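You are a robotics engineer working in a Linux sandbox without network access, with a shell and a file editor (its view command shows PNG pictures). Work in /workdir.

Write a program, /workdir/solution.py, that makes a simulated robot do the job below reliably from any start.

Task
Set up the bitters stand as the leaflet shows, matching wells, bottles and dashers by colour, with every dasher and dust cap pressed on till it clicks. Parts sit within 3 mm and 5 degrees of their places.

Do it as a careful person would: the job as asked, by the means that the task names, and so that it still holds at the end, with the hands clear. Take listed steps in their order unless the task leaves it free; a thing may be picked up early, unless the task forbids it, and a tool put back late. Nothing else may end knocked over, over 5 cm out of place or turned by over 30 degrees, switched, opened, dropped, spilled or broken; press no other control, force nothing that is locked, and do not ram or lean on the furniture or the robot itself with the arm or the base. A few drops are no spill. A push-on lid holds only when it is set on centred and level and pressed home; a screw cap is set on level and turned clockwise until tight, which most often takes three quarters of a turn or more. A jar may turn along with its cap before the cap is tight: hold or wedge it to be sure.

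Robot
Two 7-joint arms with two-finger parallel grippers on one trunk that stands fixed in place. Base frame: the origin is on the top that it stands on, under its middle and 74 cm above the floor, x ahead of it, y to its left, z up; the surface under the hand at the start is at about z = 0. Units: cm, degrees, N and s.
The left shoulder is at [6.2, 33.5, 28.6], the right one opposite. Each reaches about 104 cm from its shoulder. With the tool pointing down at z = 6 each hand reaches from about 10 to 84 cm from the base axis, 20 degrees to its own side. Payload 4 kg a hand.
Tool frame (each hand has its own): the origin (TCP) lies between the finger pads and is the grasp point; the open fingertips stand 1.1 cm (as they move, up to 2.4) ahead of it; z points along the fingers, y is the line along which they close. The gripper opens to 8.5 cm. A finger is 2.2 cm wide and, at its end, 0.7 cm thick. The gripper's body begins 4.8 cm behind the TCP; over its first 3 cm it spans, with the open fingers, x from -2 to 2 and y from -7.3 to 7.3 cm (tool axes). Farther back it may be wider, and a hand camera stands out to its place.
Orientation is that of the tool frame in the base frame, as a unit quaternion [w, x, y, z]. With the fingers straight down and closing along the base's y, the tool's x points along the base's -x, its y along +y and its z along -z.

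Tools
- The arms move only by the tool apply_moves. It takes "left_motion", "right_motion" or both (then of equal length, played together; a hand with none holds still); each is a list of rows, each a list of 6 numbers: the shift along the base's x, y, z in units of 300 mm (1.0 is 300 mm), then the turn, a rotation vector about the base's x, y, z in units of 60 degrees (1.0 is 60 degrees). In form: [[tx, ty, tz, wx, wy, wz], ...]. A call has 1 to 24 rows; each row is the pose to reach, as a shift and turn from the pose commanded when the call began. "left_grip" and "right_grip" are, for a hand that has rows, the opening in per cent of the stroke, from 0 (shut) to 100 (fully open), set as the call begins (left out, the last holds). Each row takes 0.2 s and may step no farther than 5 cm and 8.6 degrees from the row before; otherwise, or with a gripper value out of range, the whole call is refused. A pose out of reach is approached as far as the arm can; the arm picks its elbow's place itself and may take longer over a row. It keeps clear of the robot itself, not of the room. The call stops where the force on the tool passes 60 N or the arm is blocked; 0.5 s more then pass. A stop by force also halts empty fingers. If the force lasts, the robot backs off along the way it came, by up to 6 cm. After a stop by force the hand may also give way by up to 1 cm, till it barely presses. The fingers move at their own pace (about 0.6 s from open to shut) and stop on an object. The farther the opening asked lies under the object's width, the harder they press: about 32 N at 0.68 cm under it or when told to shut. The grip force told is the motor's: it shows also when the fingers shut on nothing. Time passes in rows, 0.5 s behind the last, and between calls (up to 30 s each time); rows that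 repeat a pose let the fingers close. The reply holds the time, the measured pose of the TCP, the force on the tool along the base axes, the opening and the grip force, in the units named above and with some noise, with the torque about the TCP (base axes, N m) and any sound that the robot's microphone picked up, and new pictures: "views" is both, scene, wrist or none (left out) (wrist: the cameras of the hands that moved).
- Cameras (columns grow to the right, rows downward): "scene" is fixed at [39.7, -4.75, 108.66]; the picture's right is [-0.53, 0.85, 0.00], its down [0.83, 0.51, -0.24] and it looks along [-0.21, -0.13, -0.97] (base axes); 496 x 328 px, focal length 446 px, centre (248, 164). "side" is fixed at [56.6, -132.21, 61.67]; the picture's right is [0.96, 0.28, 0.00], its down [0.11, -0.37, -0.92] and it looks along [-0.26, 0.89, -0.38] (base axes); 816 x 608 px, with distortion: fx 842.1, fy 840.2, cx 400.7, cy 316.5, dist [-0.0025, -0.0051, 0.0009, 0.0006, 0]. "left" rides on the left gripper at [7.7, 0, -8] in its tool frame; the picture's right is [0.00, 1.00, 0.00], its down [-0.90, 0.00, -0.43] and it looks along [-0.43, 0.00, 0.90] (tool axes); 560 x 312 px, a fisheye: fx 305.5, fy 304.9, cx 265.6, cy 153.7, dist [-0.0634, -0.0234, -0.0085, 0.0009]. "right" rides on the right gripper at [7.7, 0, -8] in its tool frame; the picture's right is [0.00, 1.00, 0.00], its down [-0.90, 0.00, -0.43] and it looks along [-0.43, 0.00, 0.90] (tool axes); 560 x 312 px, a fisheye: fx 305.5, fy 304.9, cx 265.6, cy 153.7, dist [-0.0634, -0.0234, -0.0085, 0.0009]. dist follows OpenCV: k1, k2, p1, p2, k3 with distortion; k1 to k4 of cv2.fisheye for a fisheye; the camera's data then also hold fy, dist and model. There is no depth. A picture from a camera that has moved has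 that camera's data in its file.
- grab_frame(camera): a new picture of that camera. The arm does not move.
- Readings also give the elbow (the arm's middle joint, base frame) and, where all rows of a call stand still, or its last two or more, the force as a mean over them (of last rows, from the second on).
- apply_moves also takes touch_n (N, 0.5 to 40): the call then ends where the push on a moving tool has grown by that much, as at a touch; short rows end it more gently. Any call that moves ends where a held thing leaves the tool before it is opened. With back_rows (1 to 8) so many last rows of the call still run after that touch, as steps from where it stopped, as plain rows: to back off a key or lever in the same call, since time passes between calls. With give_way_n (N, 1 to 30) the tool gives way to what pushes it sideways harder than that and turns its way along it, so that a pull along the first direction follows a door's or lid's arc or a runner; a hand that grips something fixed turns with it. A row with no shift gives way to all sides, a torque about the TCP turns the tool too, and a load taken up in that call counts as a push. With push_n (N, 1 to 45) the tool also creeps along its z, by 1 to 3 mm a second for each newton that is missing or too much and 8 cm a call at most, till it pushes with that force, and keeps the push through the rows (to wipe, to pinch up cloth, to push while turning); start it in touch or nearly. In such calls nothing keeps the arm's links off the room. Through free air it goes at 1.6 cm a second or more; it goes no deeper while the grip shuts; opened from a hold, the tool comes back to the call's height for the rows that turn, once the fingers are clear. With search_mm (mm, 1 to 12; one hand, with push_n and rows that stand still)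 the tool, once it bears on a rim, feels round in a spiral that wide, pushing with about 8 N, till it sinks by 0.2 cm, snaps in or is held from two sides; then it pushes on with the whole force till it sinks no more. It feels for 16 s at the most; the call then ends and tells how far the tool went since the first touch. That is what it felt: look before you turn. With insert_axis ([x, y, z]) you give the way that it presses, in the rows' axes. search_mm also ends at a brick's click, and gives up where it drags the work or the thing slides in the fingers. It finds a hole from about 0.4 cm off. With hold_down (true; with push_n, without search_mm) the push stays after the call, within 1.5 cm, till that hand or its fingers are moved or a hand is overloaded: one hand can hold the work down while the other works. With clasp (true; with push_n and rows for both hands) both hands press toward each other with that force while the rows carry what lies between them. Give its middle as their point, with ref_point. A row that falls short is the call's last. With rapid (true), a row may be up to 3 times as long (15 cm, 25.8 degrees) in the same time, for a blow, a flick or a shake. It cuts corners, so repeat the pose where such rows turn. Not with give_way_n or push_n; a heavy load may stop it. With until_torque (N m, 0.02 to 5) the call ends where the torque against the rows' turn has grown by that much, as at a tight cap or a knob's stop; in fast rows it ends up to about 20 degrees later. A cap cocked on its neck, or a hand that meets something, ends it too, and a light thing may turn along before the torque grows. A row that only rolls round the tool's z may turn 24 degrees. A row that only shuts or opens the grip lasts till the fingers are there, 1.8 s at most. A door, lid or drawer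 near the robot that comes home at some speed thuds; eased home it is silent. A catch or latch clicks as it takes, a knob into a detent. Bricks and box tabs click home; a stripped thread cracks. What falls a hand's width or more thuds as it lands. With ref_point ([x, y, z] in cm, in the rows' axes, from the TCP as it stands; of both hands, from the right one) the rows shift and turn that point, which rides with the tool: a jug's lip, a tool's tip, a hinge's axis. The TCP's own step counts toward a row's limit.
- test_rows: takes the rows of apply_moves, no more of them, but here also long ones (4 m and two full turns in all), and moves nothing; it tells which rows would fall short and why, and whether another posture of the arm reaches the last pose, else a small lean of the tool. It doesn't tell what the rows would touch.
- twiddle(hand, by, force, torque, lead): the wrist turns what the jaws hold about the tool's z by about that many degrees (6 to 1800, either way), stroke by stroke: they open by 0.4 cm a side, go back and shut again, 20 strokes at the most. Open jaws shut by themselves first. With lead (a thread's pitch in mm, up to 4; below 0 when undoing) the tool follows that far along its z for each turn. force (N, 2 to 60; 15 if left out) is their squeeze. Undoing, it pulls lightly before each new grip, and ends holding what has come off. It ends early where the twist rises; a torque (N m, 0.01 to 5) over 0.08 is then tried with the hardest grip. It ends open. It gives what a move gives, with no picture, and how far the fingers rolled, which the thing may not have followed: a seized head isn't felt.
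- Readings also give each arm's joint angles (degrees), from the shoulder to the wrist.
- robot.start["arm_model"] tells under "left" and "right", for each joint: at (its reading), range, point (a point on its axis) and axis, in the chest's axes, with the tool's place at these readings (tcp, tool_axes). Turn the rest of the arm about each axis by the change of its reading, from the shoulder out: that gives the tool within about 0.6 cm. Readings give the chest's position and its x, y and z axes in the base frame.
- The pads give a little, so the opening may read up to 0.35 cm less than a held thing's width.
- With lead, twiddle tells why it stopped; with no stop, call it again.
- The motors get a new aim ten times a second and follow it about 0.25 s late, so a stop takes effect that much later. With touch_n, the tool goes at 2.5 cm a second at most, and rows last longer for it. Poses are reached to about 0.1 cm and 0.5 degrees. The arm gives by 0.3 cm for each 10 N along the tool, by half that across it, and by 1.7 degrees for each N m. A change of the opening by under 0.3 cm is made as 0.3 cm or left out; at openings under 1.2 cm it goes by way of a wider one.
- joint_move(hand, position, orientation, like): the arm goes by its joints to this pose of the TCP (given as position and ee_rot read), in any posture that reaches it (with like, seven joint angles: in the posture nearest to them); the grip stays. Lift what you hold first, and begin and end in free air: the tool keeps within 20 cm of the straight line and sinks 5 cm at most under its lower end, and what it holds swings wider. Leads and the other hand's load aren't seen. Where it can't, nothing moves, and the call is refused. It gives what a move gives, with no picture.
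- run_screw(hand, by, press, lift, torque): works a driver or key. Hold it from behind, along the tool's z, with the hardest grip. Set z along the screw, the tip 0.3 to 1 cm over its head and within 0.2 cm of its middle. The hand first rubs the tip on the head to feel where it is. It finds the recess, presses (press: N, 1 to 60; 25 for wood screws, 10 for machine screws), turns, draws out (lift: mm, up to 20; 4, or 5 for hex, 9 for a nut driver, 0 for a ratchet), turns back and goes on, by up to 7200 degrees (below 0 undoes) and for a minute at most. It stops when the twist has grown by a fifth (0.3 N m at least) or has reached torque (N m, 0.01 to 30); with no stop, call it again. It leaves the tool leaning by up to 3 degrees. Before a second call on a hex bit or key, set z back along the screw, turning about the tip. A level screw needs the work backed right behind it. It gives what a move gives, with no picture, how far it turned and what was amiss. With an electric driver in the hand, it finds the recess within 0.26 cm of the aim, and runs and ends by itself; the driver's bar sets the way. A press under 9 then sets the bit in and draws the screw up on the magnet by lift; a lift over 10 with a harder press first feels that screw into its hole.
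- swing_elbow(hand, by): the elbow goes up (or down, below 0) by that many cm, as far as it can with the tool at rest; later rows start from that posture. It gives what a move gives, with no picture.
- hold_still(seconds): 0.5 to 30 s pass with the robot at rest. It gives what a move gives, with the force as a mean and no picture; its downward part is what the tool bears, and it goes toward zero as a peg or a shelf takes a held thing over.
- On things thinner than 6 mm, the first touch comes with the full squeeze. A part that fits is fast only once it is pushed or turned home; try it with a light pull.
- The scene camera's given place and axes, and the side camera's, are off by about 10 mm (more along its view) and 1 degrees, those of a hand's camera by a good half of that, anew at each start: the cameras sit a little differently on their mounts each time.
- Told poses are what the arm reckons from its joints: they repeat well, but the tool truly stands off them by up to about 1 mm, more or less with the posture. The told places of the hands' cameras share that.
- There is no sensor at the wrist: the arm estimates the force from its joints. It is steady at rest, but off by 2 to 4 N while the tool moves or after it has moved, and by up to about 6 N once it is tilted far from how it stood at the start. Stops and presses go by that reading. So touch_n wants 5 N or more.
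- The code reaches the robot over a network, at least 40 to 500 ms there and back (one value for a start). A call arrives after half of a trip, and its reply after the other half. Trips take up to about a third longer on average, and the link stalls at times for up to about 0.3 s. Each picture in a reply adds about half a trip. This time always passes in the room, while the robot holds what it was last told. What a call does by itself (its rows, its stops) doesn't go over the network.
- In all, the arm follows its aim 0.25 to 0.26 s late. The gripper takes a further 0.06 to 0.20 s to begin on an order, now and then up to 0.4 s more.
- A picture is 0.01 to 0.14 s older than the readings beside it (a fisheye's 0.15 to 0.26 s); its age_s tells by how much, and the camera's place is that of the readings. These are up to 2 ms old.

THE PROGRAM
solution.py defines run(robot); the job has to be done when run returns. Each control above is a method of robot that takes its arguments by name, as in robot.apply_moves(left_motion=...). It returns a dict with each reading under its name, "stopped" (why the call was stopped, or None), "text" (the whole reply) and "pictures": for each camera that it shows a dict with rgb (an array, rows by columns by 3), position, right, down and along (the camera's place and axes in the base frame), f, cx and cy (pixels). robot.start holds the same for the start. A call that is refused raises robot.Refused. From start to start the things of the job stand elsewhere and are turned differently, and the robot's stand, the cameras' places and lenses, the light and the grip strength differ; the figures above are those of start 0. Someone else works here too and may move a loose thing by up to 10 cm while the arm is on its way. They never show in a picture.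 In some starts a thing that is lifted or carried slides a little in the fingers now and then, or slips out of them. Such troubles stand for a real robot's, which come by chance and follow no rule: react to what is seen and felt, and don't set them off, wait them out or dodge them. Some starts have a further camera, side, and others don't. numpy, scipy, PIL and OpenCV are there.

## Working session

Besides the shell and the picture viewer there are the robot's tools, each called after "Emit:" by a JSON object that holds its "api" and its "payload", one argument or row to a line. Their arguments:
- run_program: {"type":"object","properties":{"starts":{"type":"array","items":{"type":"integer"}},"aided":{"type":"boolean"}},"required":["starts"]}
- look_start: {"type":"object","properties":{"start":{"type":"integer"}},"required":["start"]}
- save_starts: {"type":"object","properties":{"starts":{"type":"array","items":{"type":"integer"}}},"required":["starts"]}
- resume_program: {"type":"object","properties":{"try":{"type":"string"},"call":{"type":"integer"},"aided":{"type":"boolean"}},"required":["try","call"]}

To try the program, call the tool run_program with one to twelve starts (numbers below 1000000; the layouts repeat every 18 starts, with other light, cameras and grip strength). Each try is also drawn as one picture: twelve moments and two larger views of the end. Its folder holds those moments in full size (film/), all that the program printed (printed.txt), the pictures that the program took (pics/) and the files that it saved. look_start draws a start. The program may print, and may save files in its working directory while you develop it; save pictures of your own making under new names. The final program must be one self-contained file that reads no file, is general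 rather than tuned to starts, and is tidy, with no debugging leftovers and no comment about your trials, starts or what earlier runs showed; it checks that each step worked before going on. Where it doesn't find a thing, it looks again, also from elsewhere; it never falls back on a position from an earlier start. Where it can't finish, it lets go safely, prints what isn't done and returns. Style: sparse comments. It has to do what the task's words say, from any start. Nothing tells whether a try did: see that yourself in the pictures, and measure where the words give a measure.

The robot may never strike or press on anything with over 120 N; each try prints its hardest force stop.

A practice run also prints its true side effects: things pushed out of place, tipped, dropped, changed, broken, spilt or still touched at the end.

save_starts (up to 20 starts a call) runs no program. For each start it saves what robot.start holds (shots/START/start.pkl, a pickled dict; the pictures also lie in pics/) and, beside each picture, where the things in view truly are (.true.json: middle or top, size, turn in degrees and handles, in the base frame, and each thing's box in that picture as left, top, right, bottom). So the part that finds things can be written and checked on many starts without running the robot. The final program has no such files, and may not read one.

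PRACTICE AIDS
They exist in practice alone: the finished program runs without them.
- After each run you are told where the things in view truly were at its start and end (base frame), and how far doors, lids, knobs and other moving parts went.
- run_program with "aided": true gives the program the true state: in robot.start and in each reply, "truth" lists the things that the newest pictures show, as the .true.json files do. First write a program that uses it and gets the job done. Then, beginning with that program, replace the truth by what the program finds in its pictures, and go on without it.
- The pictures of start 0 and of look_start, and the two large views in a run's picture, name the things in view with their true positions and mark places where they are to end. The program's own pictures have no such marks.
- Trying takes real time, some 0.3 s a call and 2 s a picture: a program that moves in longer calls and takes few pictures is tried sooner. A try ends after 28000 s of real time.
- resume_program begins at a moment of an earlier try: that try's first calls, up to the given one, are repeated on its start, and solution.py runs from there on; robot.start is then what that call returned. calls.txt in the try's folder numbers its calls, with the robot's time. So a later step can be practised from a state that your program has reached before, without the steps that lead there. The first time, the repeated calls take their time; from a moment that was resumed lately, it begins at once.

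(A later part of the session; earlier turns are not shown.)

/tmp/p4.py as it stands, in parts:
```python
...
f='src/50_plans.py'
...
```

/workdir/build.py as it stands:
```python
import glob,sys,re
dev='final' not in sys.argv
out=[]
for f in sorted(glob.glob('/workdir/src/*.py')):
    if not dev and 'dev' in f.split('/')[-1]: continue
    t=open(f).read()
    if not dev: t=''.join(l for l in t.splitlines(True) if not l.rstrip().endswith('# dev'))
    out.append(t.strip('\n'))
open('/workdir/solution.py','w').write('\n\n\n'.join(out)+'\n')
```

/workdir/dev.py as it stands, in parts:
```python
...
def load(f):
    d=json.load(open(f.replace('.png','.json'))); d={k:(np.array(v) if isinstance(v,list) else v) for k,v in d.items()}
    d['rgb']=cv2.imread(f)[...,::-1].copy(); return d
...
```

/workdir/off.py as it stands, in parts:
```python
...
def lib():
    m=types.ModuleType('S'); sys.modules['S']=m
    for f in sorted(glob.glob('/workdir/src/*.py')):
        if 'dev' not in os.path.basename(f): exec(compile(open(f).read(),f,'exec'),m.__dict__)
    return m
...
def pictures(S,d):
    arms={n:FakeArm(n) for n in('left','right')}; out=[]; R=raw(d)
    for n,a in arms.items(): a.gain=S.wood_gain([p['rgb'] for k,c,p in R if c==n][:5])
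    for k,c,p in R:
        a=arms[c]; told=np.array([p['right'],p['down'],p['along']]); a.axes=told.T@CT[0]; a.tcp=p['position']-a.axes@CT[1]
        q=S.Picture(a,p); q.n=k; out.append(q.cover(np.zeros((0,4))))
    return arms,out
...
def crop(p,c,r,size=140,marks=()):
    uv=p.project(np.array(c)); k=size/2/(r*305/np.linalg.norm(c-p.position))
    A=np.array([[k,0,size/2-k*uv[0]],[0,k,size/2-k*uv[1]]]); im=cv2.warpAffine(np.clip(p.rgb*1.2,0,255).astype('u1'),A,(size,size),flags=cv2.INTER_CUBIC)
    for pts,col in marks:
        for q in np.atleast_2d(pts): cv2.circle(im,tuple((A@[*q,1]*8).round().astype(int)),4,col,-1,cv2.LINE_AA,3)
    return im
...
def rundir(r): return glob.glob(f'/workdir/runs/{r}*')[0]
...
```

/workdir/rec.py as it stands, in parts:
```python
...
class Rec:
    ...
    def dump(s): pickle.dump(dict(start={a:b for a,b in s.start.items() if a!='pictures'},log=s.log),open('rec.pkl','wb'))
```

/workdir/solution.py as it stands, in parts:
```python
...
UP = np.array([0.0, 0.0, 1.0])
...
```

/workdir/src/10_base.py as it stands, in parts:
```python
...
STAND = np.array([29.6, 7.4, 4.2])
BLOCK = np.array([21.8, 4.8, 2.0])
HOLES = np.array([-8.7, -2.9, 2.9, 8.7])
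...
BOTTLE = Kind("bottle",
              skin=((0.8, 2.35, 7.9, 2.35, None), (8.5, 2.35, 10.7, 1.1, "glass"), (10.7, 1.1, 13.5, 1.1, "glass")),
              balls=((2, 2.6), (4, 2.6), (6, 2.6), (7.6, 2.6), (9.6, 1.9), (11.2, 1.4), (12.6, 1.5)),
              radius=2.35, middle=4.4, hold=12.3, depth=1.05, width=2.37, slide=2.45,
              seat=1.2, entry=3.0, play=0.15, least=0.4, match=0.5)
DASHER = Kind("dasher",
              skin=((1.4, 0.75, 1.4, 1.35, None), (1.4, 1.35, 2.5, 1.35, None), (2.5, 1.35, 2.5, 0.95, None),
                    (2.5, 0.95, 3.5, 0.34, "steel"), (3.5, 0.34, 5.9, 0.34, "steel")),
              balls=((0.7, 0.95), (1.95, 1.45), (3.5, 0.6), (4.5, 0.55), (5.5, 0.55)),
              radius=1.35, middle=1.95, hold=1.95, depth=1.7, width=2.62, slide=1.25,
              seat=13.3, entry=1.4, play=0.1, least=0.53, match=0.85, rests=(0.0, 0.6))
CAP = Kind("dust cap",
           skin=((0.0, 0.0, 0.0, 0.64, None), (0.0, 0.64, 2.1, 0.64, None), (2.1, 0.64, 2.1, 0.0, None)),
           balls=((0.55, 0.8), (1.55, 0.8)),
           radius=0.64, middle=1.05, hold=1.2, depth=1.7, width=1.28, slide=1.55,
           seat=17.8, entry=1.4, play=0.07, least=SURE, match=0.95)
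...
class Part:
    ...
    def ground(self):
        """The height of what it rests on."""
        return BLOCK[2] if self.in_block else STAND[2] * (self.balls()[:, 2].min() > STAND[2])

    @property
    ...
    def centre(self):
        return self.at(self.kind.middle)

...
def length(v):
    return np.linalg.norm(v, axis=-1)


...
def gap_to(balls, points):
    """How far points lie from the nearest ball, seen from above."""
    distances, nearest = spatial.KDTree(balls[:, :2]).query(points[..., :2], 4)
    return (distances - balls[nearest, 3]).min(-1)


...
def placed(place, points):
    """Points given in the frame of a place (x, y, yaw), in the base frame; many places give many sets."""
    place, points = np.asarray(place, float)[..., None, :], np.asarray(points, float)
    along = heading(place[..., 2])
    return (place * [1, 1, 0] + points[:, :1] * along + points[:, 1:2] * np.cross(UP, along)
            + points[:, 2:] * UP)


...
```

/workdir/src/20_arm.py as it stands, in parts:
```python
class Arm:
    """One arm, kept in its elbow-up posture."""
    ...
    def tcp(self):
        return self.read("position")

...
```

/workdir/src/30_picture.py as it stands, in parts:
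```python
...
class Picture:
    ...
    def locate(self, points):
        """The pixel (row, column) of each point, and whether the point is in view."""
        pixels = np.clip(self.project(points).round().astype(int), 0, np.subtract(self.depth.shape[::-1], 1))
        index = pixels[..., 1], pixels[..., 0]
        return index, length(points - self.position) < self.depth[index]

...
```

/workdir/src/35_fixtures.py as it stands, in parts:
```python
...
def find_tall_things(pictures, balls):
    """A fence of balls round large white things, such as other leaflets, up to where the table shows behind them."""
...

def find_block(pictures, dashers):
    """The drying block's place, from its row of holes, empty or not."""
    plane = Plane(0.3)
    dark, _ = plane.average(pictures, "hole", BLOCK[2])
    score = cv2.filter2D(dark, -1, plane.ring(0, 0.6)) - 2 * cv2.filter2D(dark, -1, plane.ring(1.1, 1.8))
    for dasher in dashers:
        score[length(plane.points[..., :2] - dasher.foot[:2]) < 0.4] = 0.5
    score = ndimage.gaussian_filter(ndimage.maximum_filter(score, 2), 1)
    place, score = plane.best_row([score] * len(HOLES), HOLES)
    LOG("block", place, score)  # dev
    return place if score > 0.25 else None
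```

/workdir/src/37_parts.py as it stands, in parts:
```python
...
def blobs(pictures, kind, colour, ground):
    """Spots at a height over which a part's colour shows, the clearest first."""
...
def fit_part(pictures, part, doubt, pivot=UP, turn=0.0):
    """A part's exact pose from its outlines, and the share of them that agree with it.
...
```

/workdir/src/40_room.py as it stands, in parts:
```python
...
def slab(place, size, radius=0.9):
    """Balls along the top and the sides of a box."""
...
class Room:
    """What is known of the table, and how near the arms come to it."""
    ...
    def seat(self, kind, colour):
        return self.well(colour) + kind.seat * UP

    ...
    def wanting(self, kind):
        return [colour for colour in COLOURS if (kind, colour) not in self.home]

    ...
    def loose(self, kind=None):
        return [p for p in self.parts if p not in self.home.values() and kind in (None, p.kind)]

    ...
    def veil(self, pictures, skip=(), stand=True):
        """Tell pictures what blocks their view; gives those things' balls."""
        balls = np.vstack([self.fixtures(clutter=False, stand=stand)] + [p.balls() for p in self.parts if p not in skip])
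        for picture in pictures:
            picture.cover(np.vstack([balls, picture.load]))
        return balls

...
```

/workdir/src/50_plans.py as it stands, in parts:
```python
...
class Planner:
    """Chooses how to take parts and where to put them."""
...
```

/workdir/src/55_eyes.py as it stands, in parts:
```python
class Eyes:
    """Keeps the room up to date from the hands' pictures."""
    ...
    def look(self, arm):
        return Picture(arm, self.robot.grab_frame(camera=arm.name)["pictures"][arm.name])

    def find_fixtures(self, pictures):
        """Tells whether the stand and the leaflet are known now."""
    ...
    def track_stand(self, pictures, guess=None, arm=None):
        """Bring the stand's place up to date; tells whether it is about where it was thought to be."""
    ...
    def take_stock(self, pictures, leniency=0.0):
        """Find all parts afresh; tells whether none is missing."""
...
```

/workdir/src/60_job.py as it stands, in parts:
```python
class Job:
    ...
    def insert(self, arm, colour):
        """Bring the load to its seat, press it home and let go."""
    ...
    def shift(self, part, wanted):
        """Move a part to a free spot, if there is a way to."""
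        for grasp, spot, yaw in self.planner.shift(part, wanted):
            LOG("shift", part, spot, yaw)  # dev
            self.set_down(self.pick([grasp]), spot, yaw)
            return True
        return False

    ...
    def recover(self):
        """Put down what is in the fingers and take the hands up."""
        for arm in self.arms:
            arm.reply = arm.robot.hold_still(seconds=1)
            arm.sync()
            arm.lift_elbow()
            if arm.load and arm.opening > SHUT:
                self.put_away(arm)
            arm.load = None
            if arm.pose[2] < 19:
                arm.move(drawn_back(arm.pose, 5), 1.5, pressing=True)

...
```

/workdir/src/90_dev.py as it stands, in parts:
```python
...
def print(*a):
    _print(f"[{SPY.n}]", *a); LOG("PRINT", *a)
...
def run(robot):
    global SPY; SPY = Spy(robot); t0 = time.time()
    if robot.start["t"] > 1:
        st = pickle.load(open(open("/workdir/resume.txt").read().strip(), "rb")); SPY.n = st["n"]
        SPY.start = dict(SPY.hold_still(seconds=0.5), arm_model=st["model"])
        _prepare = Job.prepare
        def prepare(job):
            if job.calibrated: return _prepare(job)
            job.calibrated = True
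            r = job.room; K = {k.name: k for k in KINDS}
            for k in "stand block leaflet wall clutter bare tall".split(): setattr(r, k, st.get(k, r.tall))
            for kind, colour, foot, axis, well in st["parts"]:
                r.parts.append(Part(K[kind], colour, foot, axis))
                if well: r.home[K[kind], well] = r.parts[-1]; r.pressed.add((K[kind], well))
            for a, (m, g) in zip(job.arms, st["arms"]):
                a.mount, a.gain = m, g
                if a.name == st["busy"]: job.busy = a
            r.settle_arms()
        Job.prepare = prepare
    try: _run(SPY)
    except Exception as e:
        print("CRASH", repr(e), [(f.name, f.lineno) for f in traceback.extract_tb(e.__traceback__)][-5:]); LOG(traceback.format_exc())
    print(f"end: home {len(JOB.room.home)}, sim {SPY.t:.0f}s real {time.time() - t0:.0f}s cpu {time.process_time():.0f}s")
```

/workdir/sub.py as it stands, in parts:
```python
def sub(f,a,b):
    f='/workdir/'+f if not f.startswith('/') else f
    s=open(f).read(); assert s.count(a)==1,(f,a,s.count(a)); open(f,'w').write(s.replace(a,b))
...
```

View /workdir/v/gone.png

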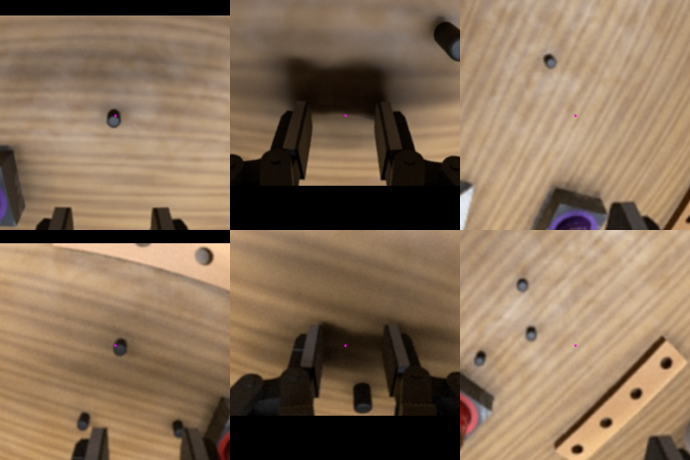

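Emit:
{"api": "run_program", "payload": {
  "starts": [240,241,242,243,244,245],
  "aided": false
}}

```text
start 240: the program ran to its end; ended at 783 s after 456 calls; force stops 0; side effects: none; picture: runs/051_start240/film.png
truly, at the start (base frame, cm): bitters stand middle [36.7, 9.8, 2.1], turned -89.0 degrees; red bitters bottle middle [22.9, 29.0, 6.8], turned -174.0 degrees; green bitters bottle middle [43.8, 36.0, 6.8], turned -38.0 degrees; yellow bitters bottle middle [15.9, 34.2, 6.8], turned 12.0 degrees; purple bitters bottle middle [33.1, 35.8, 6.8], turned 9.0 degrees; red dasher middle [35.3, -21.6, 3.0], turned 126.0 degrees; dust cap middle [31.6, -10.9, 1.1], turned -12.0 degrees; green dasher middle [29.4, -3.1, 3.0], turned 11.0 degrees; dust cap middle [27.5, -18.8, 1.1], turned 60.0 degrees; yellow dasher middle [4.6, -15.5, 3.0], turned -152.0 degrees; dust cap middle [36.3, -14.6, 1.1], turned -168.0 degrees; purple dasher middle [8.8, -0.5, 3.0], turned -44.0 degrees; dust cap middle [44.6, -18.1, 1.1], turned -16.0 degrees; leaflet middle [53.8, 6.6, 13.3], turned -86.0 degrees; drying block middle [22.3, -12.0, 1.0], turned -90.0 degrees; nozzle middle [36.3, -43.6, 2.5], turned 172.0 degrees
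truly, at the end (base frame, cm): bitters stand middle [36.7, 9.8, 2.1], turned -89.0 degrees; red bitters bottle middle [36.6, 21.0, 8.0], turned -174.0 degrees; green bitters bottle middle [36.5, 13.5, 8.0], turned -38.0 degrees; yellow bitters bottle middle [36.8, 6.2, 8.0], turned -17.0 degrees; purple bitters bottle middle [36.9, -1.3, 8.0], turned 9.0 degrees; red dasher middle [36.6, 21.0, 16.3], turned 125.0 degrees; dust cap middle [36.6, 21.0, 18.9], turned -13.0 degrees; green dasher middle [36.5, 13.5, 16.3], turned -5.0 degrees; dust cap middle [36.8, 6.2, 18.9], turned 61.0 degrees; yellow dasher middle [36.8, 6.2, 16.3], turned -151.0 degrees; dust cap middle [36.5, 13.5, 18.9], turned -165.0 degrees; purple dasher middle [36.9, -1.3, 16.3], turned -42.0 degrees; dust cap middle [36.9, -1.3, 18.9], turned -17.0 degrees

start 241: the program ran to its end; ended at 1892 s after 869 calls; force stops 0; side effects: none; picture: runs/051_start241/film.png
truly, at the start (base frame, cm): bitters stand middle [31.6, -3.4, 2.1], turned -94.0 degrees; red bitters bottle middle [8.6, 9.1, 6.8], turned -8.0 degrees; green bitters bottle middle [31.4, 35.1, 6.8], turned -18.0 degrees; yellow bitters bottle middle [20.6, 30.7, 6.8], turned 70.0 degrees; purple bitters bottle middle [27.2, 19.2, 6.8], turned 111.0 degrees; red dasher middle [22.3, -19.9, 3.6], turned 90.0 degrees; dust cap middle [38.9, -14.1, 1.1], turned -127.0 degrees; green dasher middle [15.9, -8.5, 3.0], turned 96.0 degrees; dust cap middle [28.6, -24.4, 1.1], turned -123.0 degrees; yellow dasher middle [13.8, -28.1, 1.3], turned -97.0 degrees; dust cap middle [51.4, -16.2, 1.1], turned 70.0 degrees; purple dasher middle [13.3, -15.4, 3.0], turned -148.0 degrees; dust cap middle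 [43.6, -19.3, 1.1], turned 83.0 degrees; leaflet middle [49.7, 15.1, 13.3], turned -91.0 degrees; nozzle middle [36.3, -48.6, 2.5], turned 172.0 degrees; nozzle rest middle [36.3, -49.5, 0.7], turned -90.0 degrees
truly, at the end (base frame, cm): bitters stand middle [31.6, -3.4, 2.1], turned -94.0 degrees; red bitters bottle middle [32.4, 7.6, 8.0], turned 21.0 degrees; green bitters bottle middle [31.8, 0.3, 8.0], turned -18.0 degrees; yellow bitters bottle middle [31.4, -7.0, 8.0], turned 71.0 degrees; purple bitters bottle middle [30.8, -14.5, 8.0], turned 111.0 degrees; red dasher middle [32.4, 7.6, 16.3], turned 90.0 degrees; dust cap middle [38.9, -14.1, 1.1], turned -127.0 degrees; green dasher middle [31.8, 0.3, 16.3], turned 111.0 degrees; dust cap middle [28.6, -24.4, 1.1], turned -123.0 degrees; yellow dasher middle [31.4, -7.0, 16.3], turned -55.0 degrees; dust cap middle [51.4, -16.2, 1.1], turned 70.0 degrees; purple dasher middle [20.4, -13.3, 3.4], turned 147.0 degrees; dust cap middle [43.6, -19.3, 1.1], turned 83.0 degrees
Setback: the purple dasher slipped out of the fingers.
Setback: a dasher is missing.
Setback: no dasher is within reach.
Setback: a dasher is missing.
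Setback: a dasher is missing.
Setback: the purple dasher is no longer where it was.
Setback: a dasher is missing.
Not done: the dasher for the purple well.
Not done: the dust cap for the red well.
Not done: the dust cap for the green well.
Not done: the dust cap for the yellow well.
Not done: the dust cap for the purple well.

start 242: the program ran to its end; ended at 772 s after 488 calls; force stops 0; side effects: none; picture: runs/051_start242/film.png
truly, at the start (base frame, cm): bitters stand middle [36.4, -9.4, 2.1], turned -102.0 degrees; red bitters bottle middle [18.0, 12.1, 6.8], turned 101.0 degrees; green bitters bottle middle [33.4, 29.5, 6.8], turned -2.0 degrees; yellow bitters bottle middle [18.2, 35.0, 6.8], turned -16.0 degrees; purple bitters bottle middle [34.4, 17.0, 6.8], turned 136.0 degrees; red dasher middle [18.4, -26.3, 3.0], turned -15.0 degrees; dust cap middle [36.5, -27.6, 1.1], turned -44.0 degrees; green dasher middle [25.0, -3.9, 3.0], turned 141.0 degrees; dust cap middle [37.8, -38.3, 1.1], turned -34.0 degrees; yellow dasher middle [28.3, -46.4, 1.3], turned -163.0 degrees; dust cap middle [42.0, -28.9, 1.1], turned 108.0 degrees; purple dasher middle [22.5, -15.0, 3.0], turned 16.0 degrees; dust cap middle [45.3, -32.9, 1.1], turned -133.0 degrees; leaflet middle [61.3, -7.9, 13.3], turned -92.0 degrees; nozzle middle [36.3, -58.6, 2.5], turned 172.0 degrees; blue button middle [27.6, -54.0, 0.9], turned -90.0 degrees
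truly, at the end (base frame, cm): bitters stand middle [36.4, -9.4, 2.1], turned -102.0 degrees; red bitters bottle middle [38.7, 1.5, 8.0], turned 102.0 degrees; green bitters bottle middle [37.2, -5.8, 8.0], turned -2.0 degrees; yellow bitters bottle middle [35.6, -13.2, 8.0], turned 29.0 degrees; purple bitters bottle middle [34.1, -20.2, 8.0], turned 120.0 degrees; red dasher middle [38.7, 1.5, 16.3], turned 3.0 degrees; dust cap middle [34.1, -20.2, 18.9], turned 1.0 degrees; green dasher middle [37.2, -5.8, 16.3], turned 144.0 degrees; dust cap middle [35.6, -13.2, 18.9], turned -34.0 degrees; yellow dasher middle [35.6, -13.2, 16.3], turned -154.0 degrees; dust cap middle [37.2, -5.8, 18.9], turned 117.0 degrees; purple dasher middle [34.1, -20.2, 16.3], turned 17.0 degrees; dust cap middle [38.7, 1.5, 18.9], turned -134.0 degrees

start 243: the program ran to its end; ended at 670 s after 432 calls; force stops 0; side effects: none; picture: runs/051_start243/film.png
truly, at the start (base frame, cm): bitters stand middle [42.2, 11.5, 2.1], turned 85.0 degrees; red bitters bottle middle [35.0, 39.2, 6.8], turned -104.0 degrees; green bitters bottle middle [32.2, 47.8, 6.8], turned 88.0 degrees; yellow bitters bottle middle [19.4, 51.0, 6.8], turned -134.0 degrees; purple bitters bottle middle [20.2, 21.3, 6.8], turned -5.0 degrees; red dasher middle [11.8, -2.7, 3.0], turned -1.0 degrees; dust cap middle [31.8, -4.9, 1.1], turned 161.0 degrees; green dasher middle [27.3, 17.1, 3.0], turned -117.0 degrees; dust cap middle [32.8, -19.7, 1.1], turned 58.0 degrees; yellow dasher middle [38.2, -12.3, 3.0], turned -106.0 degrees; dust cap middle [46.1, -8.9, 1.1], turned -153.0 degrees; purple dasher middle [20.4, 5.4, 3.0], turned -124.0 degrees; dust cap middle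 [45.0, -18.9, 1.1], turned 32.0 degrees; leaflet middle [60.1, 13.9, 13.3], turned -89.0 degrees; drying block middle [22.3, -12.0, 1.0], turned -90.0 degrees
truly, at the end (base frame, cm): bitters stand middle [42.2, 11.5, 2.1], turned 85.0 degrees; red bitters bottle middle [41.2, 0.4, 8.0], turned -119.0 degrees; green bitters bottle middle [41.9, 7.8, 8.0], turned 84.0 degrees; yellow bitters bottle middle [42.6, 15.1, 8.0], turned -135.0 degrees; purple bitters bottle middle [43.3, 22.6, 8.0], turned 10.0 degrees; red dasher middle [41.2, 0.4, 16.3], turned -1.0 degrees; dust cap middle [42.6, 15.1, 18.9], turned 161.0 degrees; green dasher middle [41.9, 7.8, 16.3], turned -131.0 degrees; dust cap middle [41.2, 0.4, 18.9], turned 57.0 degrees; yellow dasher middle [42.6, 15.1, 16.3], turned -106.0 degrees; dust cap middle [43.3, 22.6, 18.9], turned -153.0 degrees; purple dasher middle [43.3, 22.6, 16.3], turned -108.0 degrees; dust cap middle [41.9, 7.8, 18.9], turned 32.0 degrees

start 244: the program ran to its end; ended at 998 s after 612 calls; force stops 0; side effects: none; picture: runs/051_start244/film.png
truly, at the start (base frame, cm): bitters stand middle [41.2, 7.2, 2.1], turned -8.0 degrees; red bitters bottle middle [26.0, -12.1, 6.8], turned 8.0 degrees; green bitters bottle middle [12.8, -8.4, 6.8], turned -126.0 degrees; yellow bitters bottle middle [8.0, -16.7, 6.8], turned 73.0 degrees; purple bitters bottle middle [15.3, -0.1, 6.8], turned 12.0 degrees; red dasher middle [50.2, -5.4, 3.6], turned 178.0 degrees; dust cap middle [57.5, -10.7, 1.1], turned -100.0 degrees; green dasher middle [55.1, -15.1, 3.0], turned 94.0 degrees; dust cap middle [63.7, -0.7, 1.1], turned 155.0 degrees; yellow dasher middle [64.2, -8.8, 3.0], turned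 72.0 degrees; dust cap middle [67.7, 10.6, 1.1], turned -14.0 degrees; purple dasher middle [43.2, -14.7, 1.4], turned 2.0 degrees; dust cap middle [71.3, 19.1, 1.1], turned 106.0 degrees; leaflet middle [42.3, 28.0, 13.3], turned 11.0 degrees; drying block middle [47.3, -5.3, 1.0], turned -2.0 degrees
truly, at the end (base frame, cm): bitters stand middle [41.2, 7.2, 2.1], turned -8.0 degrees; red bitters bottle middle [30.2, 8.7, 8.0], turned 8.0 degrees; green bitters bottle middle [37.6, 7.7, 8.0], turned -95.0 degrees; yellow bitters bottle middle [44.9, 6.6, 8.0], turned 73.0 degrees; purple bitters bottle middle [52.2, 5.6, 8.0], turned 12.0 degrees; red dasher middle [30.2, 8.7, 16.3], turned 178.0 degrees; dust cap middle [30.2, 8.7, 18.9], turned -101.0 degrees; green dasher middle [37.6, 7.7, 16.3], turned 93.0 degrees; dust cap middle [37.6, 7.7, 18.9], turned 155.0 degrees; yellow dasher middle [44.9, 6.6, 16.3], turned 27.0 degrees; dust cap middle [44.9, 6.6, 18.9], turned 0.0 degrees; purple dasher middle [52.2, 5.6, 16.3], turned 148.0 degrees; dust cap middle [52.2, 5.6, 18.9], turned 106.0 degrees

start 245: the program ran to its end; ended at 772 s after 447 calls; force stops 0; side effects: none; picture: runs/051_start245/film.png
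truly, at the start (base frame, cm): bitters stand middle [33.7, -9.8, 2.1], turned -98.0 degrees; red bitters bottle middle [13.3, 3.8, 6.8], turned 23.0 degrees; green bitters bottle middle [29.7, 21.5, 6.8], turned 0.0 degrees; yellow bitters bottle middle [17.1, 31.0, 6.8], turned 131.0 degrees; purple bitters bottle middle [21.1, 3.5, 6.8], turned 12.0 degrees; red dasher middle [4.5, -18.5, 3.0], turned -101.0 degrees; dust cap middle [23.7, -16.7, 1.1], turned -3.0 degrees; green dasher middle [23.8, -11.9, 3.0], turned -39.0 degrees; dust cap middle [24.0, -31.1, 1.1], turned -27.0 degrees; yellow dasher middle [22.1, -44.3, 3.0], turned -137.0 degrees; dust cap middle [31.8, -32.0, 1.1], turned 170.0 degrees; purple dasher middle [16.0, -24.6, 3.6], turned 87.0 degrees; dust cap middle [42.3, -42.6, 1.1], turned 56.0 degrees; leaflet middle [55.6, -0.3, 13.3], turned -92.0 degrees; nozzle middle [31.3, -58.6, 2.5], turned 172.0 degrees; nozzle rest middle [31.3, -59.5, 0.7], turned -90.0 degrees
truly, at the end (base frame, cm): bitters stand middle [33.7, -9.8, 2.1], turned -98.0 degrees; red bitters bottle middle [35.2, 1.2, 8.0], turned 24.0 degrees; green bitters bottle middle [34.1, -6.3, 8.0], turned 15.0 degrees; yellow bitters bottle middle [33.2, -13.5, 8.0], turned -153.0 degrees; purple bitters bottle middle [32.3, -20.9, 8.0], turned 12.0 degrees; red dasher middle [35.2, 1.2, 16.3], turned -100.0 degrees; dust cap middle [35.2, 1.2, 18.9], turned 5.0 degrees; green dasher middle [34.1, -6.3, 16.3], turned -38.0 degrees; dust cap middle [34.1, -6.3, 18.9], turned 5.0 degrees; yellow dasher middle [33.2, -13.5, 16.3], turned -137.0 degrees; dust cap middle [33.2, -13.5, 18.9], turned 172.0 degrees; purple dasher middle [32.3, -20.9, 16.3], turned 117.0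 degrees; dust cap middle [32.3, -20.9, 18.9], turned 56.0 degrees
```

```bash
cd /workdir && grep -n hold_still runs/051_start241/calls.txt | tr '\n' ' '; cat > /tmp/r241.py <<'E'
from off import *
S=lib()
def replay(r,layout):
    d=rundir(r)
    calls=[l.split() for l in open(d+'/calls.txt')]
    grabs=[int(c[0]) for c in calls if c[-1]=='grab_frame']
    fake,P=pictures(S,d); P=[p for p in P if p.n>0]
    for g,p in zip(grabs,P): p.call=g
    class R: pass
    r=R(); r.start=pickle.load(open(f'/workdir/shots/{layout}/start.pkl','rb'))
    arms=[S.Arm(r,n) for n in('left','right')]; A={a.name:a for a in arms}
    for a in arms: a.gain=fake[a.name].gain
    for p in P: p.arm=A[p.arm.name]
    room=S.Room(arms); eyes=S.Eyes(r,room)
    k=next(i for i,p in enumerate(P) if p.tcp[2]<16)-1
    eyes.find_fixtures(P[:10])
    for a in arms: eyes.track_stand([p for p in P[:k] if p.arm is a],arm=a)
    room.tall=S.find_tall_things(P[:k],room.veil(P[:k]))
    hs=[int(c[0]) for c in calls if c[-1]=='hold_still']
    return P,k,room,eyes,arms,hs
if __name__=='__main__':
    P,k,room,eyes,arms,hs=replay('051_start241',7)
    t=np.array([20.4,-13.3,3.4])
    Q=[p for p in P if p.call>hs[0] and p.locate(t)[1]]
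    Q.sort(key=lambda p:S.length(p.position-t))
    print([(p.call,p.tcp.round().tolist()) for p in Q[:6]])
    cv2.imwrite('/workdir/v/c241.png',np.vstack([np.hstack([crop(p,t,6,240) for p in Q[i:i+3]]) for i in(0,3)])[...,::-1])
E
./py /tmp/r241.py
```

```text
251:251 485.2 s hold_still 252:252 487.1 s hold_still 480:480 995.1 s hold_still 481:481 997.2 s hold_still 513:513 1077.0 s hold_still 515:515 1081.3 s hold_still 627:627 1332.5 s hold_still 629:629 1336.1 s hold_still 720:720 1552.6 s hold_still 722:722 1555.6 s hold_still 760:760 1649.6 s hold_still 763:763 1655.0 s hold_still [(374, [16.0, -8.0, 4.0]), (512, [14.0, -13.0, 10.0]), (759, [14.0, -14.0, 10.0]), (371, [16.0, -8.0, 20.0]), (401, [22.0, -26.0, 17.0]), (468, [31.0, -7.0, 19.0])]
```

View /workdir/v/c241.png

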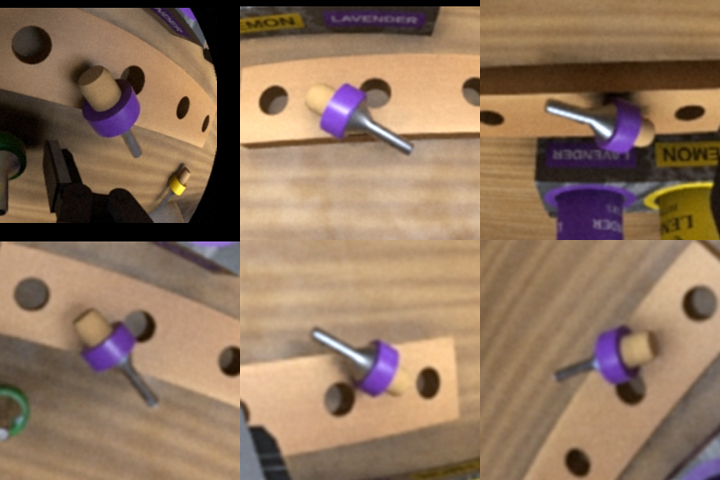

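```bash
cd /workdir && ls scen && sed -n 60,95p src/55_eyes.py && sed -n 103,142p src/37_parts.py && ls -t scen | head -1 | xargs -I{} cat scen/{} | head -60
```

```text
bottledrops.py
drops.py
drops2.py
flip.py
rough.py
topple.py
    def take_stock(self, pictures, leniency=0.0):
        """Find all parts afresh; tells whether none is missing."""
        room = self.room
        room.parts, room.block = list(room.home.values()), None
        if not self.track_stand(pictures):
            room.parts = []
            room.veil(pictures, stand=False)
            self.track_stand(pictures, find_stand(pictures))
            room.parts = list(room.home.values())
        self.check_stand(pictures)
        for kind in (BOTTLE, DASHER):
            balls = room.veil(pictures)
            for colour in room.wanting(kind):
                room.parts += find_parts(pictures, kind, colour, balls, room.stand, leniency)
        room.veil(pictures)
        dashers = [part for part in room.loose(DASHER) if part.upright]
        room.block = find_block(pictures, [part for part in dashers if part.in_block])
        for part in dashers if room.block is not None else ():
            off = length((placed(room.block, np.outer(HOLES, [1, 0, 0])) - part.foot)[:, :2]).min()
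            part.foot[2] = DASHER.rests[int(off < 1.5)]
            room.veil(pictures, [part])
            part.foot = fit_part(pictures, part, [0.3, 0.3, 0.01])[0].foot
        balls = room.veil(pictures)
        room.parts += find_parts(pictures, CAP, "black", balls, room.stand, leniency, len(room.wanting(CAP)))
        room.bare, room.clutter = survey_table(pictures, room.veil(pictures))
        LOG("stock", len(room.parts), *(f"\n    {p} {p.foot.round(1)} {p.axis.round(1)}" for p in room.loose()))  # dev
        return len(room.parts) == len(KINDS) * len(COLOURS)

    def track(self, pictures, part, reach=0.0, swing=0):
        """Bring a part's place up to date; tells whether it is still about there."""
        swing *= part.lying
        guesses = [(part, self.score(pictures, part))]
        guesses += [settle(pictures, part.turned(angle), reach) for angle in range(-swing, swing + 1, 10) if reach]
        doubt = [0.3, 0.3, 0.06] if reach else [0.15, 0.15, 0.08]
        fits = [(guess, score, *fit_part(pictures, guess, doubt, UP, min(swing, 6))) for guess, score in guesses]
        guess, score, fitted, agreement = max(fits, key=lambda fit: fit[1] + 3 * fit[3])
    """Spots at a height over which a part's colour shows, the clearest first."""
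    plane = Plane(0.4)
    look, _ = plane.average(pictures, colour, ground + (kind.radius if ground else kind.middle))
    spread = kind.radius / plane.cell
    look = ndimage.gaussian_filter(look, 0.7 * spread) - ndimage.gaussian_filter(look, 2.5 * spread)
    if kind is CAP and not ground:
        wood, seen = plane.average(pictures, "wood", 0, 0.1)
        ring, seen = plane.ring(1.6, 2.4), np.minimum(seen, 1)
        look *= ramp(cv2.filter2D(wood * seen, -1, ring) / (cv2.filter2D(seen, -1, ring) + 0.05), 0.55, 0.75)
    peaks = (look == ndimage.maximum_filter(look, int(2 * spread) + 2)) & (look > 0.02)
    return plane.points[peaks][np.argsort(-look[peaks])] + ground * UP


def find_parts(pictures, kind, colour, balls, stand, leniency=0.0, count=1):
    """The best matches for a part, clear of the given balls: on the table, else on the stand or a bottle."""
    found = []
    for ground in (0.0, STAND[2], DASHER.seat + DASHER.entry)[:2 + (kind is DASHER)]:
        spots = blobs(pictures, kind, colour, ground)
        if not ground:
            spots = spots[gap_to(balls[balls[:, 2] - balls[:, 3] < 4], spots) > 0]
        elif kind is not BOTTLE:
            spots = spots[gap_to(slab(stand, STAND), spots) < kind.radius]
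        for spot in spots[:2 * count + 3]:
            near = sorted((p for p in pictures if p.locate(spot + kind.middle * UP)[1]),
                          key=lambda p: length(p.position - spot))[:8]
            if near:
                found += postures(near, kind, colour, spot, balls)
        chosen = {}
        for part, merit in sorted(found, key=lambda match: -match[1]):
            if merit > kind.least - leniency and all(length(part.centre - p.centre) > 1.2 for p in chosen):
                chosen[part] = merit
        if sum(merit > SURE for merit in chosen.values()) >= count:
            break
    return list(chosen)[:count]


def outlines(part, eye):
    """Curves along which a part's outline runs as seen from a point: points, points just off it, material."""
    rise = dot(eye - part.foot, part.axis)
    front = eye - part.at(rise)
_shift, _grasps, _seen, _rng = Planner.shift, Planner.grasps, set(), np.random.default_rng(int(time.time()))
def grasps(pl, arm, part, most_tilt=60, rough=False):
    G = _grasps(pl, arm, part, most_tilt, rough)
    if rough:
        G = [g for g in G if g.merit > 2 and abs(g.pose[4]) <= 30]
        G = [G[i] for i in _rng.permutation(len(G))[:4]]
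    return G
def shift(pl, part, wanted, rough=False):
    if part.lying and id(part) not in _seen and len(_seen) < 5:
        _seen.add(id(part))
        for w in _shift(pl, part, wanted, True):
            g = w[0]; print("ROUGH", part, "tilt", g.pose[4], "aside", g.aside, "skew", round(np.degrees(np.arcsin(.999 * g.load.axis[1]))), "open", round(g.opening, 1))
            yield w
    yield from _shift(pl, part, wanted, rough)
Planner.shift, Planner.grasps = shift, grasps
```

```bash
cd /workdir && rm -rf src_ctx10 && cp -r src src_ctx10 && ./py - <<'E'
from sub import sub
sub('src/37_parts.py','''def find_parts(pictures, kind, colour, balls, stand, leniency=0.0, count=1):
    """The best matches for a part, clear of the given balls: on the table, else on the stand or a bottle."""
    found = []
    for ground in (0.0, STAND[2], DASHER.seat + DASHER.entry)[:2 + (kind is DASHER)]:
        spots = blobs(pictures, kind, colour, ground)
        if not ground:
            spots = spots[gap_to(balls[balls[:, 2] - balls[:, 3] < 4], spots) > 0]
        elif kind is not BOTTLE:
            spots = spots[gap_to(slab(stand, STAND), spots) < kind.radius]
        for spot in spots[:2 * count + 3]:
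''','''def resting_places(pictures, kind, colour, balls, stand, block):
    """Sets of spots at which a part may be: on the table, the block, the stand and the bottles."""
    spots = blobs(pictures, kind, colour, 0.0)
    yield spots[gap_to(balls[balls[:, 2] - balls[:, 3] < 4], spots) > 0]
    if block is not None and kind is not BOTTLE:
        spots = blobs(pictures, kind, colour, BLOCK[2])
        in_hole = (kind is CAP) & (gap_to_holes(block, spots) < 0.6)  # the holes look like caps
        yield spots[(gap_to(slab(block, BLOCK), spots) < kind.radius / 2) & ~in_hole]
    for ground in (STAND[2], DASHER.seat + DASHER.entry)[:1 + (kind is DASHER)]:
        spots = blobs(pictures, kind, colour, ground)
        yield spots[(kind is BOTTLE) | (gap_to(slab(stand, STAND), spots) < kind.radius)]


def find_parts(pictures, kind, colour, balls, stand, block, leniency=0.0, count=1):
    """The best matches for a part that are clear of the given balls."""
    found = []
    for spots in resting_places(pictures, kind, colour, balls, stand, block):
        for spot in spots[:2 * count + 3]:
''')
sub('src/35_fixtures.py','''def find_block(pictures, dashers):''','''def gap_to_holes(block, points):
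    holes = placed(block, np.outer(HOLES, [1, 0, 0]))
    return length((points[..., None, :] - holes)[..., :2]).min(-1)


def find_block(pictures, dashers):''')
sub('src/55_eyes.py','''        room.parts, room.block = list(room.home.values()), None
''','''        room.parts, block, room.block = list(room.home.values()), room.block, None
''')
sub('src/55_eyes.py','''balls, room.stand, leniency)
''','''balls, room.stand, block, leniency)
''')
sub('src/55_eyes.py','''        dashers = [part for part in room.loose(DASHER) if part.upright]
        room.block = find_block(pictures, [part for part in dashers if part.in_block])
        for part in dashers if room.block is not None else ():
            off = length((placed(room.block, np.outer(HOLES, [1, 0, 0])) - part.foot)[:, :2]).min()
            part.foot[2] = DASHER.rests[int(off < 1.5)]
            room.veil(pictures, [part])
            part.foot = fit_part(pictures, part, [0.3, 0.3, 0.01])[0].foot
        balls = room.veil(pictures)
        room.parts += find_parts(pictures, CAP, "black", balls, room.stand, leniency, len(room.wanting(CAP)))
''','''        dashers = [part for part in room.loose(DASHER) if part.upright]
        found = find_block(pictures, [part for part in dashers if part.in_block])
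        room.block = block = block if found is None else found
        for part in dashers if found is not None else ():
            in_hole = gap_to_holes(block, part.foot) < (1.5 if part.foot[2] < 1.5 else 0.4)
            if in_hole and part.foot[2] < STAND[2] - 1 or part.foot[2] < 1.5:
                part.foot[2] = DASHER.rests[int(in_hole)]
                room.veil(pictures, [part])
                part.foot = fit_part(pictures, part, [0.3, 0.3, 0.01])[0].foot
        balls = room.veil(pictures)
        room.parts += find_parts(pictures, CAP, "black", balls, room.stand, block, leniency, len(room.wanting(CAP)))
''')
sub('src/10_base.py','''        return BLOCK[2] if self.in_block else STAND[2] * (self.balls()[:, 2].min() > STAND[2])
''','''        bottom = (self.balls() @ [0, 0, 1, -1]).min()
        return BLOCK[2] if self.in_block else max(top for top in (0, BLOCK[2], STAND[2]) if top < max(bottom + 0.9, 1))
''')
E
cat > /tmp/r241b.py <<'E'
import sys; sys.path.insert(0,'/tmp')
from r241 import *
P,k,room,eyes,arms,hs=replay('051_start241',7)
print(eyes.take_stock(P[:k]),room.block)
def home(kind,cols):
    for c in cols:
        room.parts=[p for p in room.parts if not(p.kind is kind and p.colour==c)]
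        p=S.Part(kind,c,room.seat(kind,c)); room.parts.append(p); room.home[kind,c]=p
home(S.BOTTLE,S.COLOURS)
old=S.postures
def spy(pictures,kind,colour,spot,balls):
    out=list(old(pictures,kind,colour,spot,balls))
    if colour=='purple' and kind is S.DASHER and out: print('     ',spot,len(pictures),[(p.centre.round(1).tolist(),p.axis.round(2).tolist(),round(float(m),2)) for p,m in out])
    return out
S.postures=spy
for h in hs[1::2]:
    Q=[p for p in P if h<p.call<h+36 and p.tcp[2]>25][:7]
    print(h,len(Q),eyes.take_stock(Q),room.block)
    for p in room.loose(S.DASHER):
        if p.colour=='purple':
            pl=S.Planner(room); w=next(pl.shift(p,bool),None)
            print('  ->',p.centre,p.axis,p.ground,w and (w[0].arm.name,w[0].pose,round(w[0].merit,1),w[1],w[2]))
E
./py /tmp/r241b.py 2>&1 | cut -c1-220
```

```text
True [ 22.4 -16.9  90. ]
      [ 20.  -11.6   0. ] 7 [([20.2, -13.0, 1.4], [-0.62, -0.79, 0.0], 0.35)]
      [ 20.8 -12.8   2. ] 6 [([21.0, -12.4, 3.4], [-0.56, -0.83, 0.0], 0.69)]
252 7 True [ 22.4 -16.9 270. ]
  -> [ 20.97 -12.45   3.4 ] [-0.56 -0.83  0.  ] 2.0 ('right', array([ 20.14, -13.09,   4.8 , 325.87, -15.  ]), np.float64(3.6), array([18.,  4.,  0.]), np.float64(165.0))
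      [ 20.  -12.8   0. ] 1 [([19.1, -13.2, 1.9], [0.0, 0.0, 1.0], 0.37), ([19.5, -13.3, 2.5], [0.0, 0.0, 1.0], 0.38), ([19.4, -12.8, 1.3], [-0.54, -0.84, 0.0], 0.63)]
      [ 20.8 -12.8   2. ] 1 [([20.5, -13.3, 3.9], [0.0, 0.0, 1.0], 0.36), ([20.8, -12.8, 3.3], [-0.52, -0.85, 0.0], 0.6)]
      [ 29.2 -12.8  14.7] 1 [([29.3, -13.8, 16.6], [0.0, 0.0, 1.0], 0.31), ([29.7, -13.8, 17.2], [0.0, 0.0, 1.0], 0.28), ([29.0, -12.2, 16.1], [-0.23, -0.97, 0.0], 0.36)]
481 6 False [ 22.4 -16.6  90. ]
  -> [ 19.43 -12.79   1.35] [-0.54 -0.84  0.  ] 0 ('left', array([ 17.66, -13.58,   2.83,  -2.51, -30.  ]), np.float64(2.7), array([  9., -13.,   0.]), np.float64(-29.999999999999986))
      [ 20.8 -13.6   0. ] 2 [([19.7, -13.3, 2.6], [0.0, 0.0, 1.0], 0.37), ([20.8, -13.7, 1.4], [0.77, 0.64, 0.0], 0.52)]
      [ 20.4 -12.8   2. ] 3 [([19.6, -13.2, 4.0], [0.0, 0.0, 1.0], 0.34), ([20.7, -12.8, 3.4], [-0.53, -0.85, 0.0], 0.56)]
      [36.4 -3.6 14.7] 2 [([35.9, -3.2, 16.6], [0.0, 0.0, 1.0], 0.34), ([37.2, -4.0, 16.0], [-0.13, -0.99, 0.0], 0.31)]
      [26.4 -6.8 14.7] 3 [([27.5, -8.2, 16.7], [0.0, 0.0, 1.0], 0.39), ([26.9, -8.7, 17.2], [0.0, 0.0, 1.0], 0.41), ([25.1, -7.5, 16.0], [-0.31, -0.95, 0.0], 0.25)]
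      [35.2  9.2 14.7] 2 [([34.0, 9.4, 17.2], [0.0, 0.0, 1.0], 0.38), ([35.8, 9.3, 16.1], [-0.23, 0.97, 0.0], 0.35)]
      [ 27.6 -10.4  14.7] 3 [([26.9, -8.7, 16.6], [0.0, 0.0, 1.0], 0.38), ([28.6, -9.9, 16.0], [0.07, 1.0, 0.0], 0.37)]
515 7 True [ 22.7 -16.9  90. ]
  -> [ 20.73 -12.8    3.35] [-0.53 -0.85  0.  ] 2.0 ('left', array([ 20.97, -12.43,   4.99,  57.71,  15.  ]), np.float64(4.1), array([18.,  4.,  0.]), np.float64(240.0))
      [ 20.4 -12.8   2. ] 7 [([20.6, -13.2, 4.0], [0.0, 0.0, 1.0], 0.33), ([20.6, -13.1, 4.5], [0.0, 0.0, 1.0], 0.38), ([21.0, -12.4, 3.3], [-0.55, -0.83, 0.0], 0.76)]
629 7 True [ 22.4 -16.9  90. ]
  -> [ 21.02 -12.43   3.34] [-0.55 -0.83  0.  ] 2.0 ('right', array([ 20.19, -13.08,   4.8 , 326.4 , -15.  ]), np.float64(3.6), array([18.,  4.,  0.]), np.float64(150.0))
      [ 19.6 -13.2   0. ] 1 [([19.0, -14.0, 2.0], [0.0, 0.0, 1.0], 0.35), ([19.6, -13.8, 2.5], [0.0, 0.0, 1.0], 0.39), ([19.8, -13.1, 1.3], [-0.54, -0.84, 0.0], 0.72)]
722 6 True [ 22.4 -16.9  90. ]
  -> [ 19.79 -13.13   1.35] [-0.54 -0.84  0.  ] 0 ('left', array([ 18.01, -13.9 ,   2.83,  -2.96, -30.  ]), np.float64(2.5), array([18.,  4.,  0.]), np.float64(45.0))
      [ 20.4 -13.2   0. ] 4 [([19.8, -12.9, 1.4], [-0.21, -0.98, 0.0], 0.42)]
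      [ 20.8 -12.8   2. ] 4 [([20.7, -13.1, 4.6], [0.0, 0.0, 1.0], 0.35), ([21.0, -12.5, 3.4], [-0.55, -0.83, 0.0], 0.71)]
763 7 True [ 22.4 -16.9  90. ]
  -> [ 20.96 -12.5    3.36] [-0.55 -0.83  0.  ] 2.0 ('right', array([ 20.13, -13.15,   4.8 , 326.31, -15.  ]), np.float64(3.6), array([18.,  4.,  0.]), np.float64(150.0))
```

```bash
cd /workdir && cat scen/drops2.py | head -40; cat > /tmp/r241c.py <<'E'
import sys; sys.path.insert(0,'/tmp')
from r241 import *
P,k,r,eyes,arms,hs=replay('051_start241',7)
eyes.take_stock(P[:k])
parts=[('bottle',c,r.seat(S.BOTTLE,c),S.UP.copy(),c) for c in S.COLOURS]
st=dict(stand=r.stand,block=r.block,leaflet=r.leaflet,wall=r.wall,clutter=r.clutter,tall=r.tall,bare=r.bare,parts=parts,arms=[(a.mount,a.gain) for a in arms],busy=[p for p in P if p.call<252][-1].arm.name,model=pickle.load(open('/workdir/runs/042_start169/'+sorted(f for f in os.listdir('/workdir/runs/042_start169') if f.startswith('state'))[0],'rb'))['model'],t=0,n=252)
pickle.dump(st,open('/workdir/v/st241.pkl','wb')); open('/workdir/resume.txt','w').write('/workdir/v/st241.pkl\n'); print(st['busy'],169%18)
E
./py /tmp/r241c.py; python3 build.py && python3 -m py_compile solution.py
```

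```text
DROP = {}
_carry = Job.carry
def carry(job, arm, poses, rise):
    if not DROP:
        rng = DROP["rng"] = np.random.default_rng(int(SPY.start["pictures"]["left"]["rgb"].sum()))
        DROP["n"] = int(rng.integers(0, 4))
    rng, start = DROP["rng"], arm.pose.copy()
    armed = rise > 4 and DROP["n"] == 0
    DROP["n"] -= rise > 4
    if armed:
        pose = poses[0]
        for _ in range(40):
            way = heading(bearing(start[:3] - pose[:3]) + rng.uniform(-50, 50)); d = rng.uniform(2.2, 5.5)
            goal = shifted(pose, rise * UP + d * way)
            if job.room.gaps(arm, goal[None], job.room.obstacles(arm), 2.4, arm.load)[0] > 0.3 and arm.slack(goal) > 0: break
        job.travel(arm, goal, floor=0)
        print("INJECT", arm.load, arm.carried().foot.round(1), round(d, 1))
        load, arm.load = arm.load, None
        arm.send(np.array([shifted(arm.pose, -k * 0.2 * way) for k in (1, 2, 3, 3)]), grip=load.width + 1.2, pressing=True)
        arm.send(np.array([shifted(arm.pose, k * 1.5 * UP) for k in (1, 2, 2)]), pressing=True)
        arm.load = load
        arm.send(np.array([arm.pose] * 4), grip=0, pressing=True)
    return _carry(job, arm, poses, rise)
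Job.carry = carry
_assemble = Job.assemble
_step2 = Job.step
class Enough(Exception): pass
def step2(job, kind):
    if kind is not BOTTLE: raise Enough()
    _step2(job, kind)
Job.step = step2
left 7
```

Emit:
{"api": "resume_program", "payload": {
  "try": "051_start241",
  "call": 252,
  "aided": false
}}

```text
start 241: the program ran to its end; ended at 1608 s after 543 calls; force stops 0; side effects: none; picture: runs/052_start241/film.png
truly, at the start (base frame, cm): bitters stand middle [31.6, -3.4, 2.1], turned -94.0 degrees; red bitters bottle middle [8.6, 9.1, 6.8], turned -8.0 degrees; green bitters bottle middle [31.4, 35.1, 6.8], turned -18.0 degrees; yellow bitters bottle middle [20.6, 30.7, 6.8], turned 70.0 degrees; purple bitters bottle middle [27.2, 19.2, 6.8], turned 111.0 degrees; red dasher middle [22.3, -19.9, 3.6], turned 90.0 degrees; dust cap middle [38.9, -14.1, 1.1], turned -127.0 degrees; green dasher middle [15.9, -8.5, 3.0], turned 96.0 degrees; dust cap middle [28.6, -24.4, 1.1], turned -123.0 degrees; yellow dasher middle [13.8, -28.1, 1.3], turned -97.0 degrees; dust cap middle [51.4, -16.2, 1.1], turned 70.0 degrees; purple dasher middle [13.3, -15.4, 3.0], turned -148.0 degrees; dust cap middle [43.6, -19.3, 1.1], turned 83.0 degrees; leaflet middle [49.7, 15.1, 13.3], turned -91.0 degrees; nozzle middle [36.3, -48.6, 2.5], turned 172.0 degrees; nozzle rest middle [36.3, -49.5, 0.7], turned -90.0 degrees
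truly, at the end (base frame, cm): bitters stand middle [31.6, -3.4, 2.1], turned -94.0 degrees; red bitters bottle middle [32.5, 7.7, 8.0], turned 21.0 degrees; green bitters bottle middle [31.8, 0.3, 8.0], turned -18.0 degrees; yellow bitters bottle middle [31.4, -7.1, 8.0], turned 71.0 degrees; purple bitters bottle middle [30.8, -14.5, 8.0], turned 111.0 degrees; red dasher middle [32.5, 7.7, 16.3], turned 90.0 degrees; dust cap middle [31.4, -7.1, 18.9], turned -126.0 degrees; green dasher middle [31.8, 0.3, 16.3], turned 126.0 degrees; dust cap middle [31.8, 0.3, 18.9], turned -123.0 degrees; yellow dasher middle [31.4, -7.1, 16.3], turned -56.0 degrees; dust cap middle [30.8, -14.5, 18.9], turned -151.0 degrees; purple dasher middle [30.8, -14.5, 16.3], turned 79.0 degrees; dust cap middle [32.5, 7.7, 18.9], turned 83.0 degrees
[253] Setback: a dasher is missing.
[299] The red dasher was pressed firmly, but no click was heard.
[528] Setback: the black dust cap did not go in.
[671] Setback: the fingers did not close on the black dust cap.
[795] end: home 12, sim 1608s real 839s cpu 125s
```

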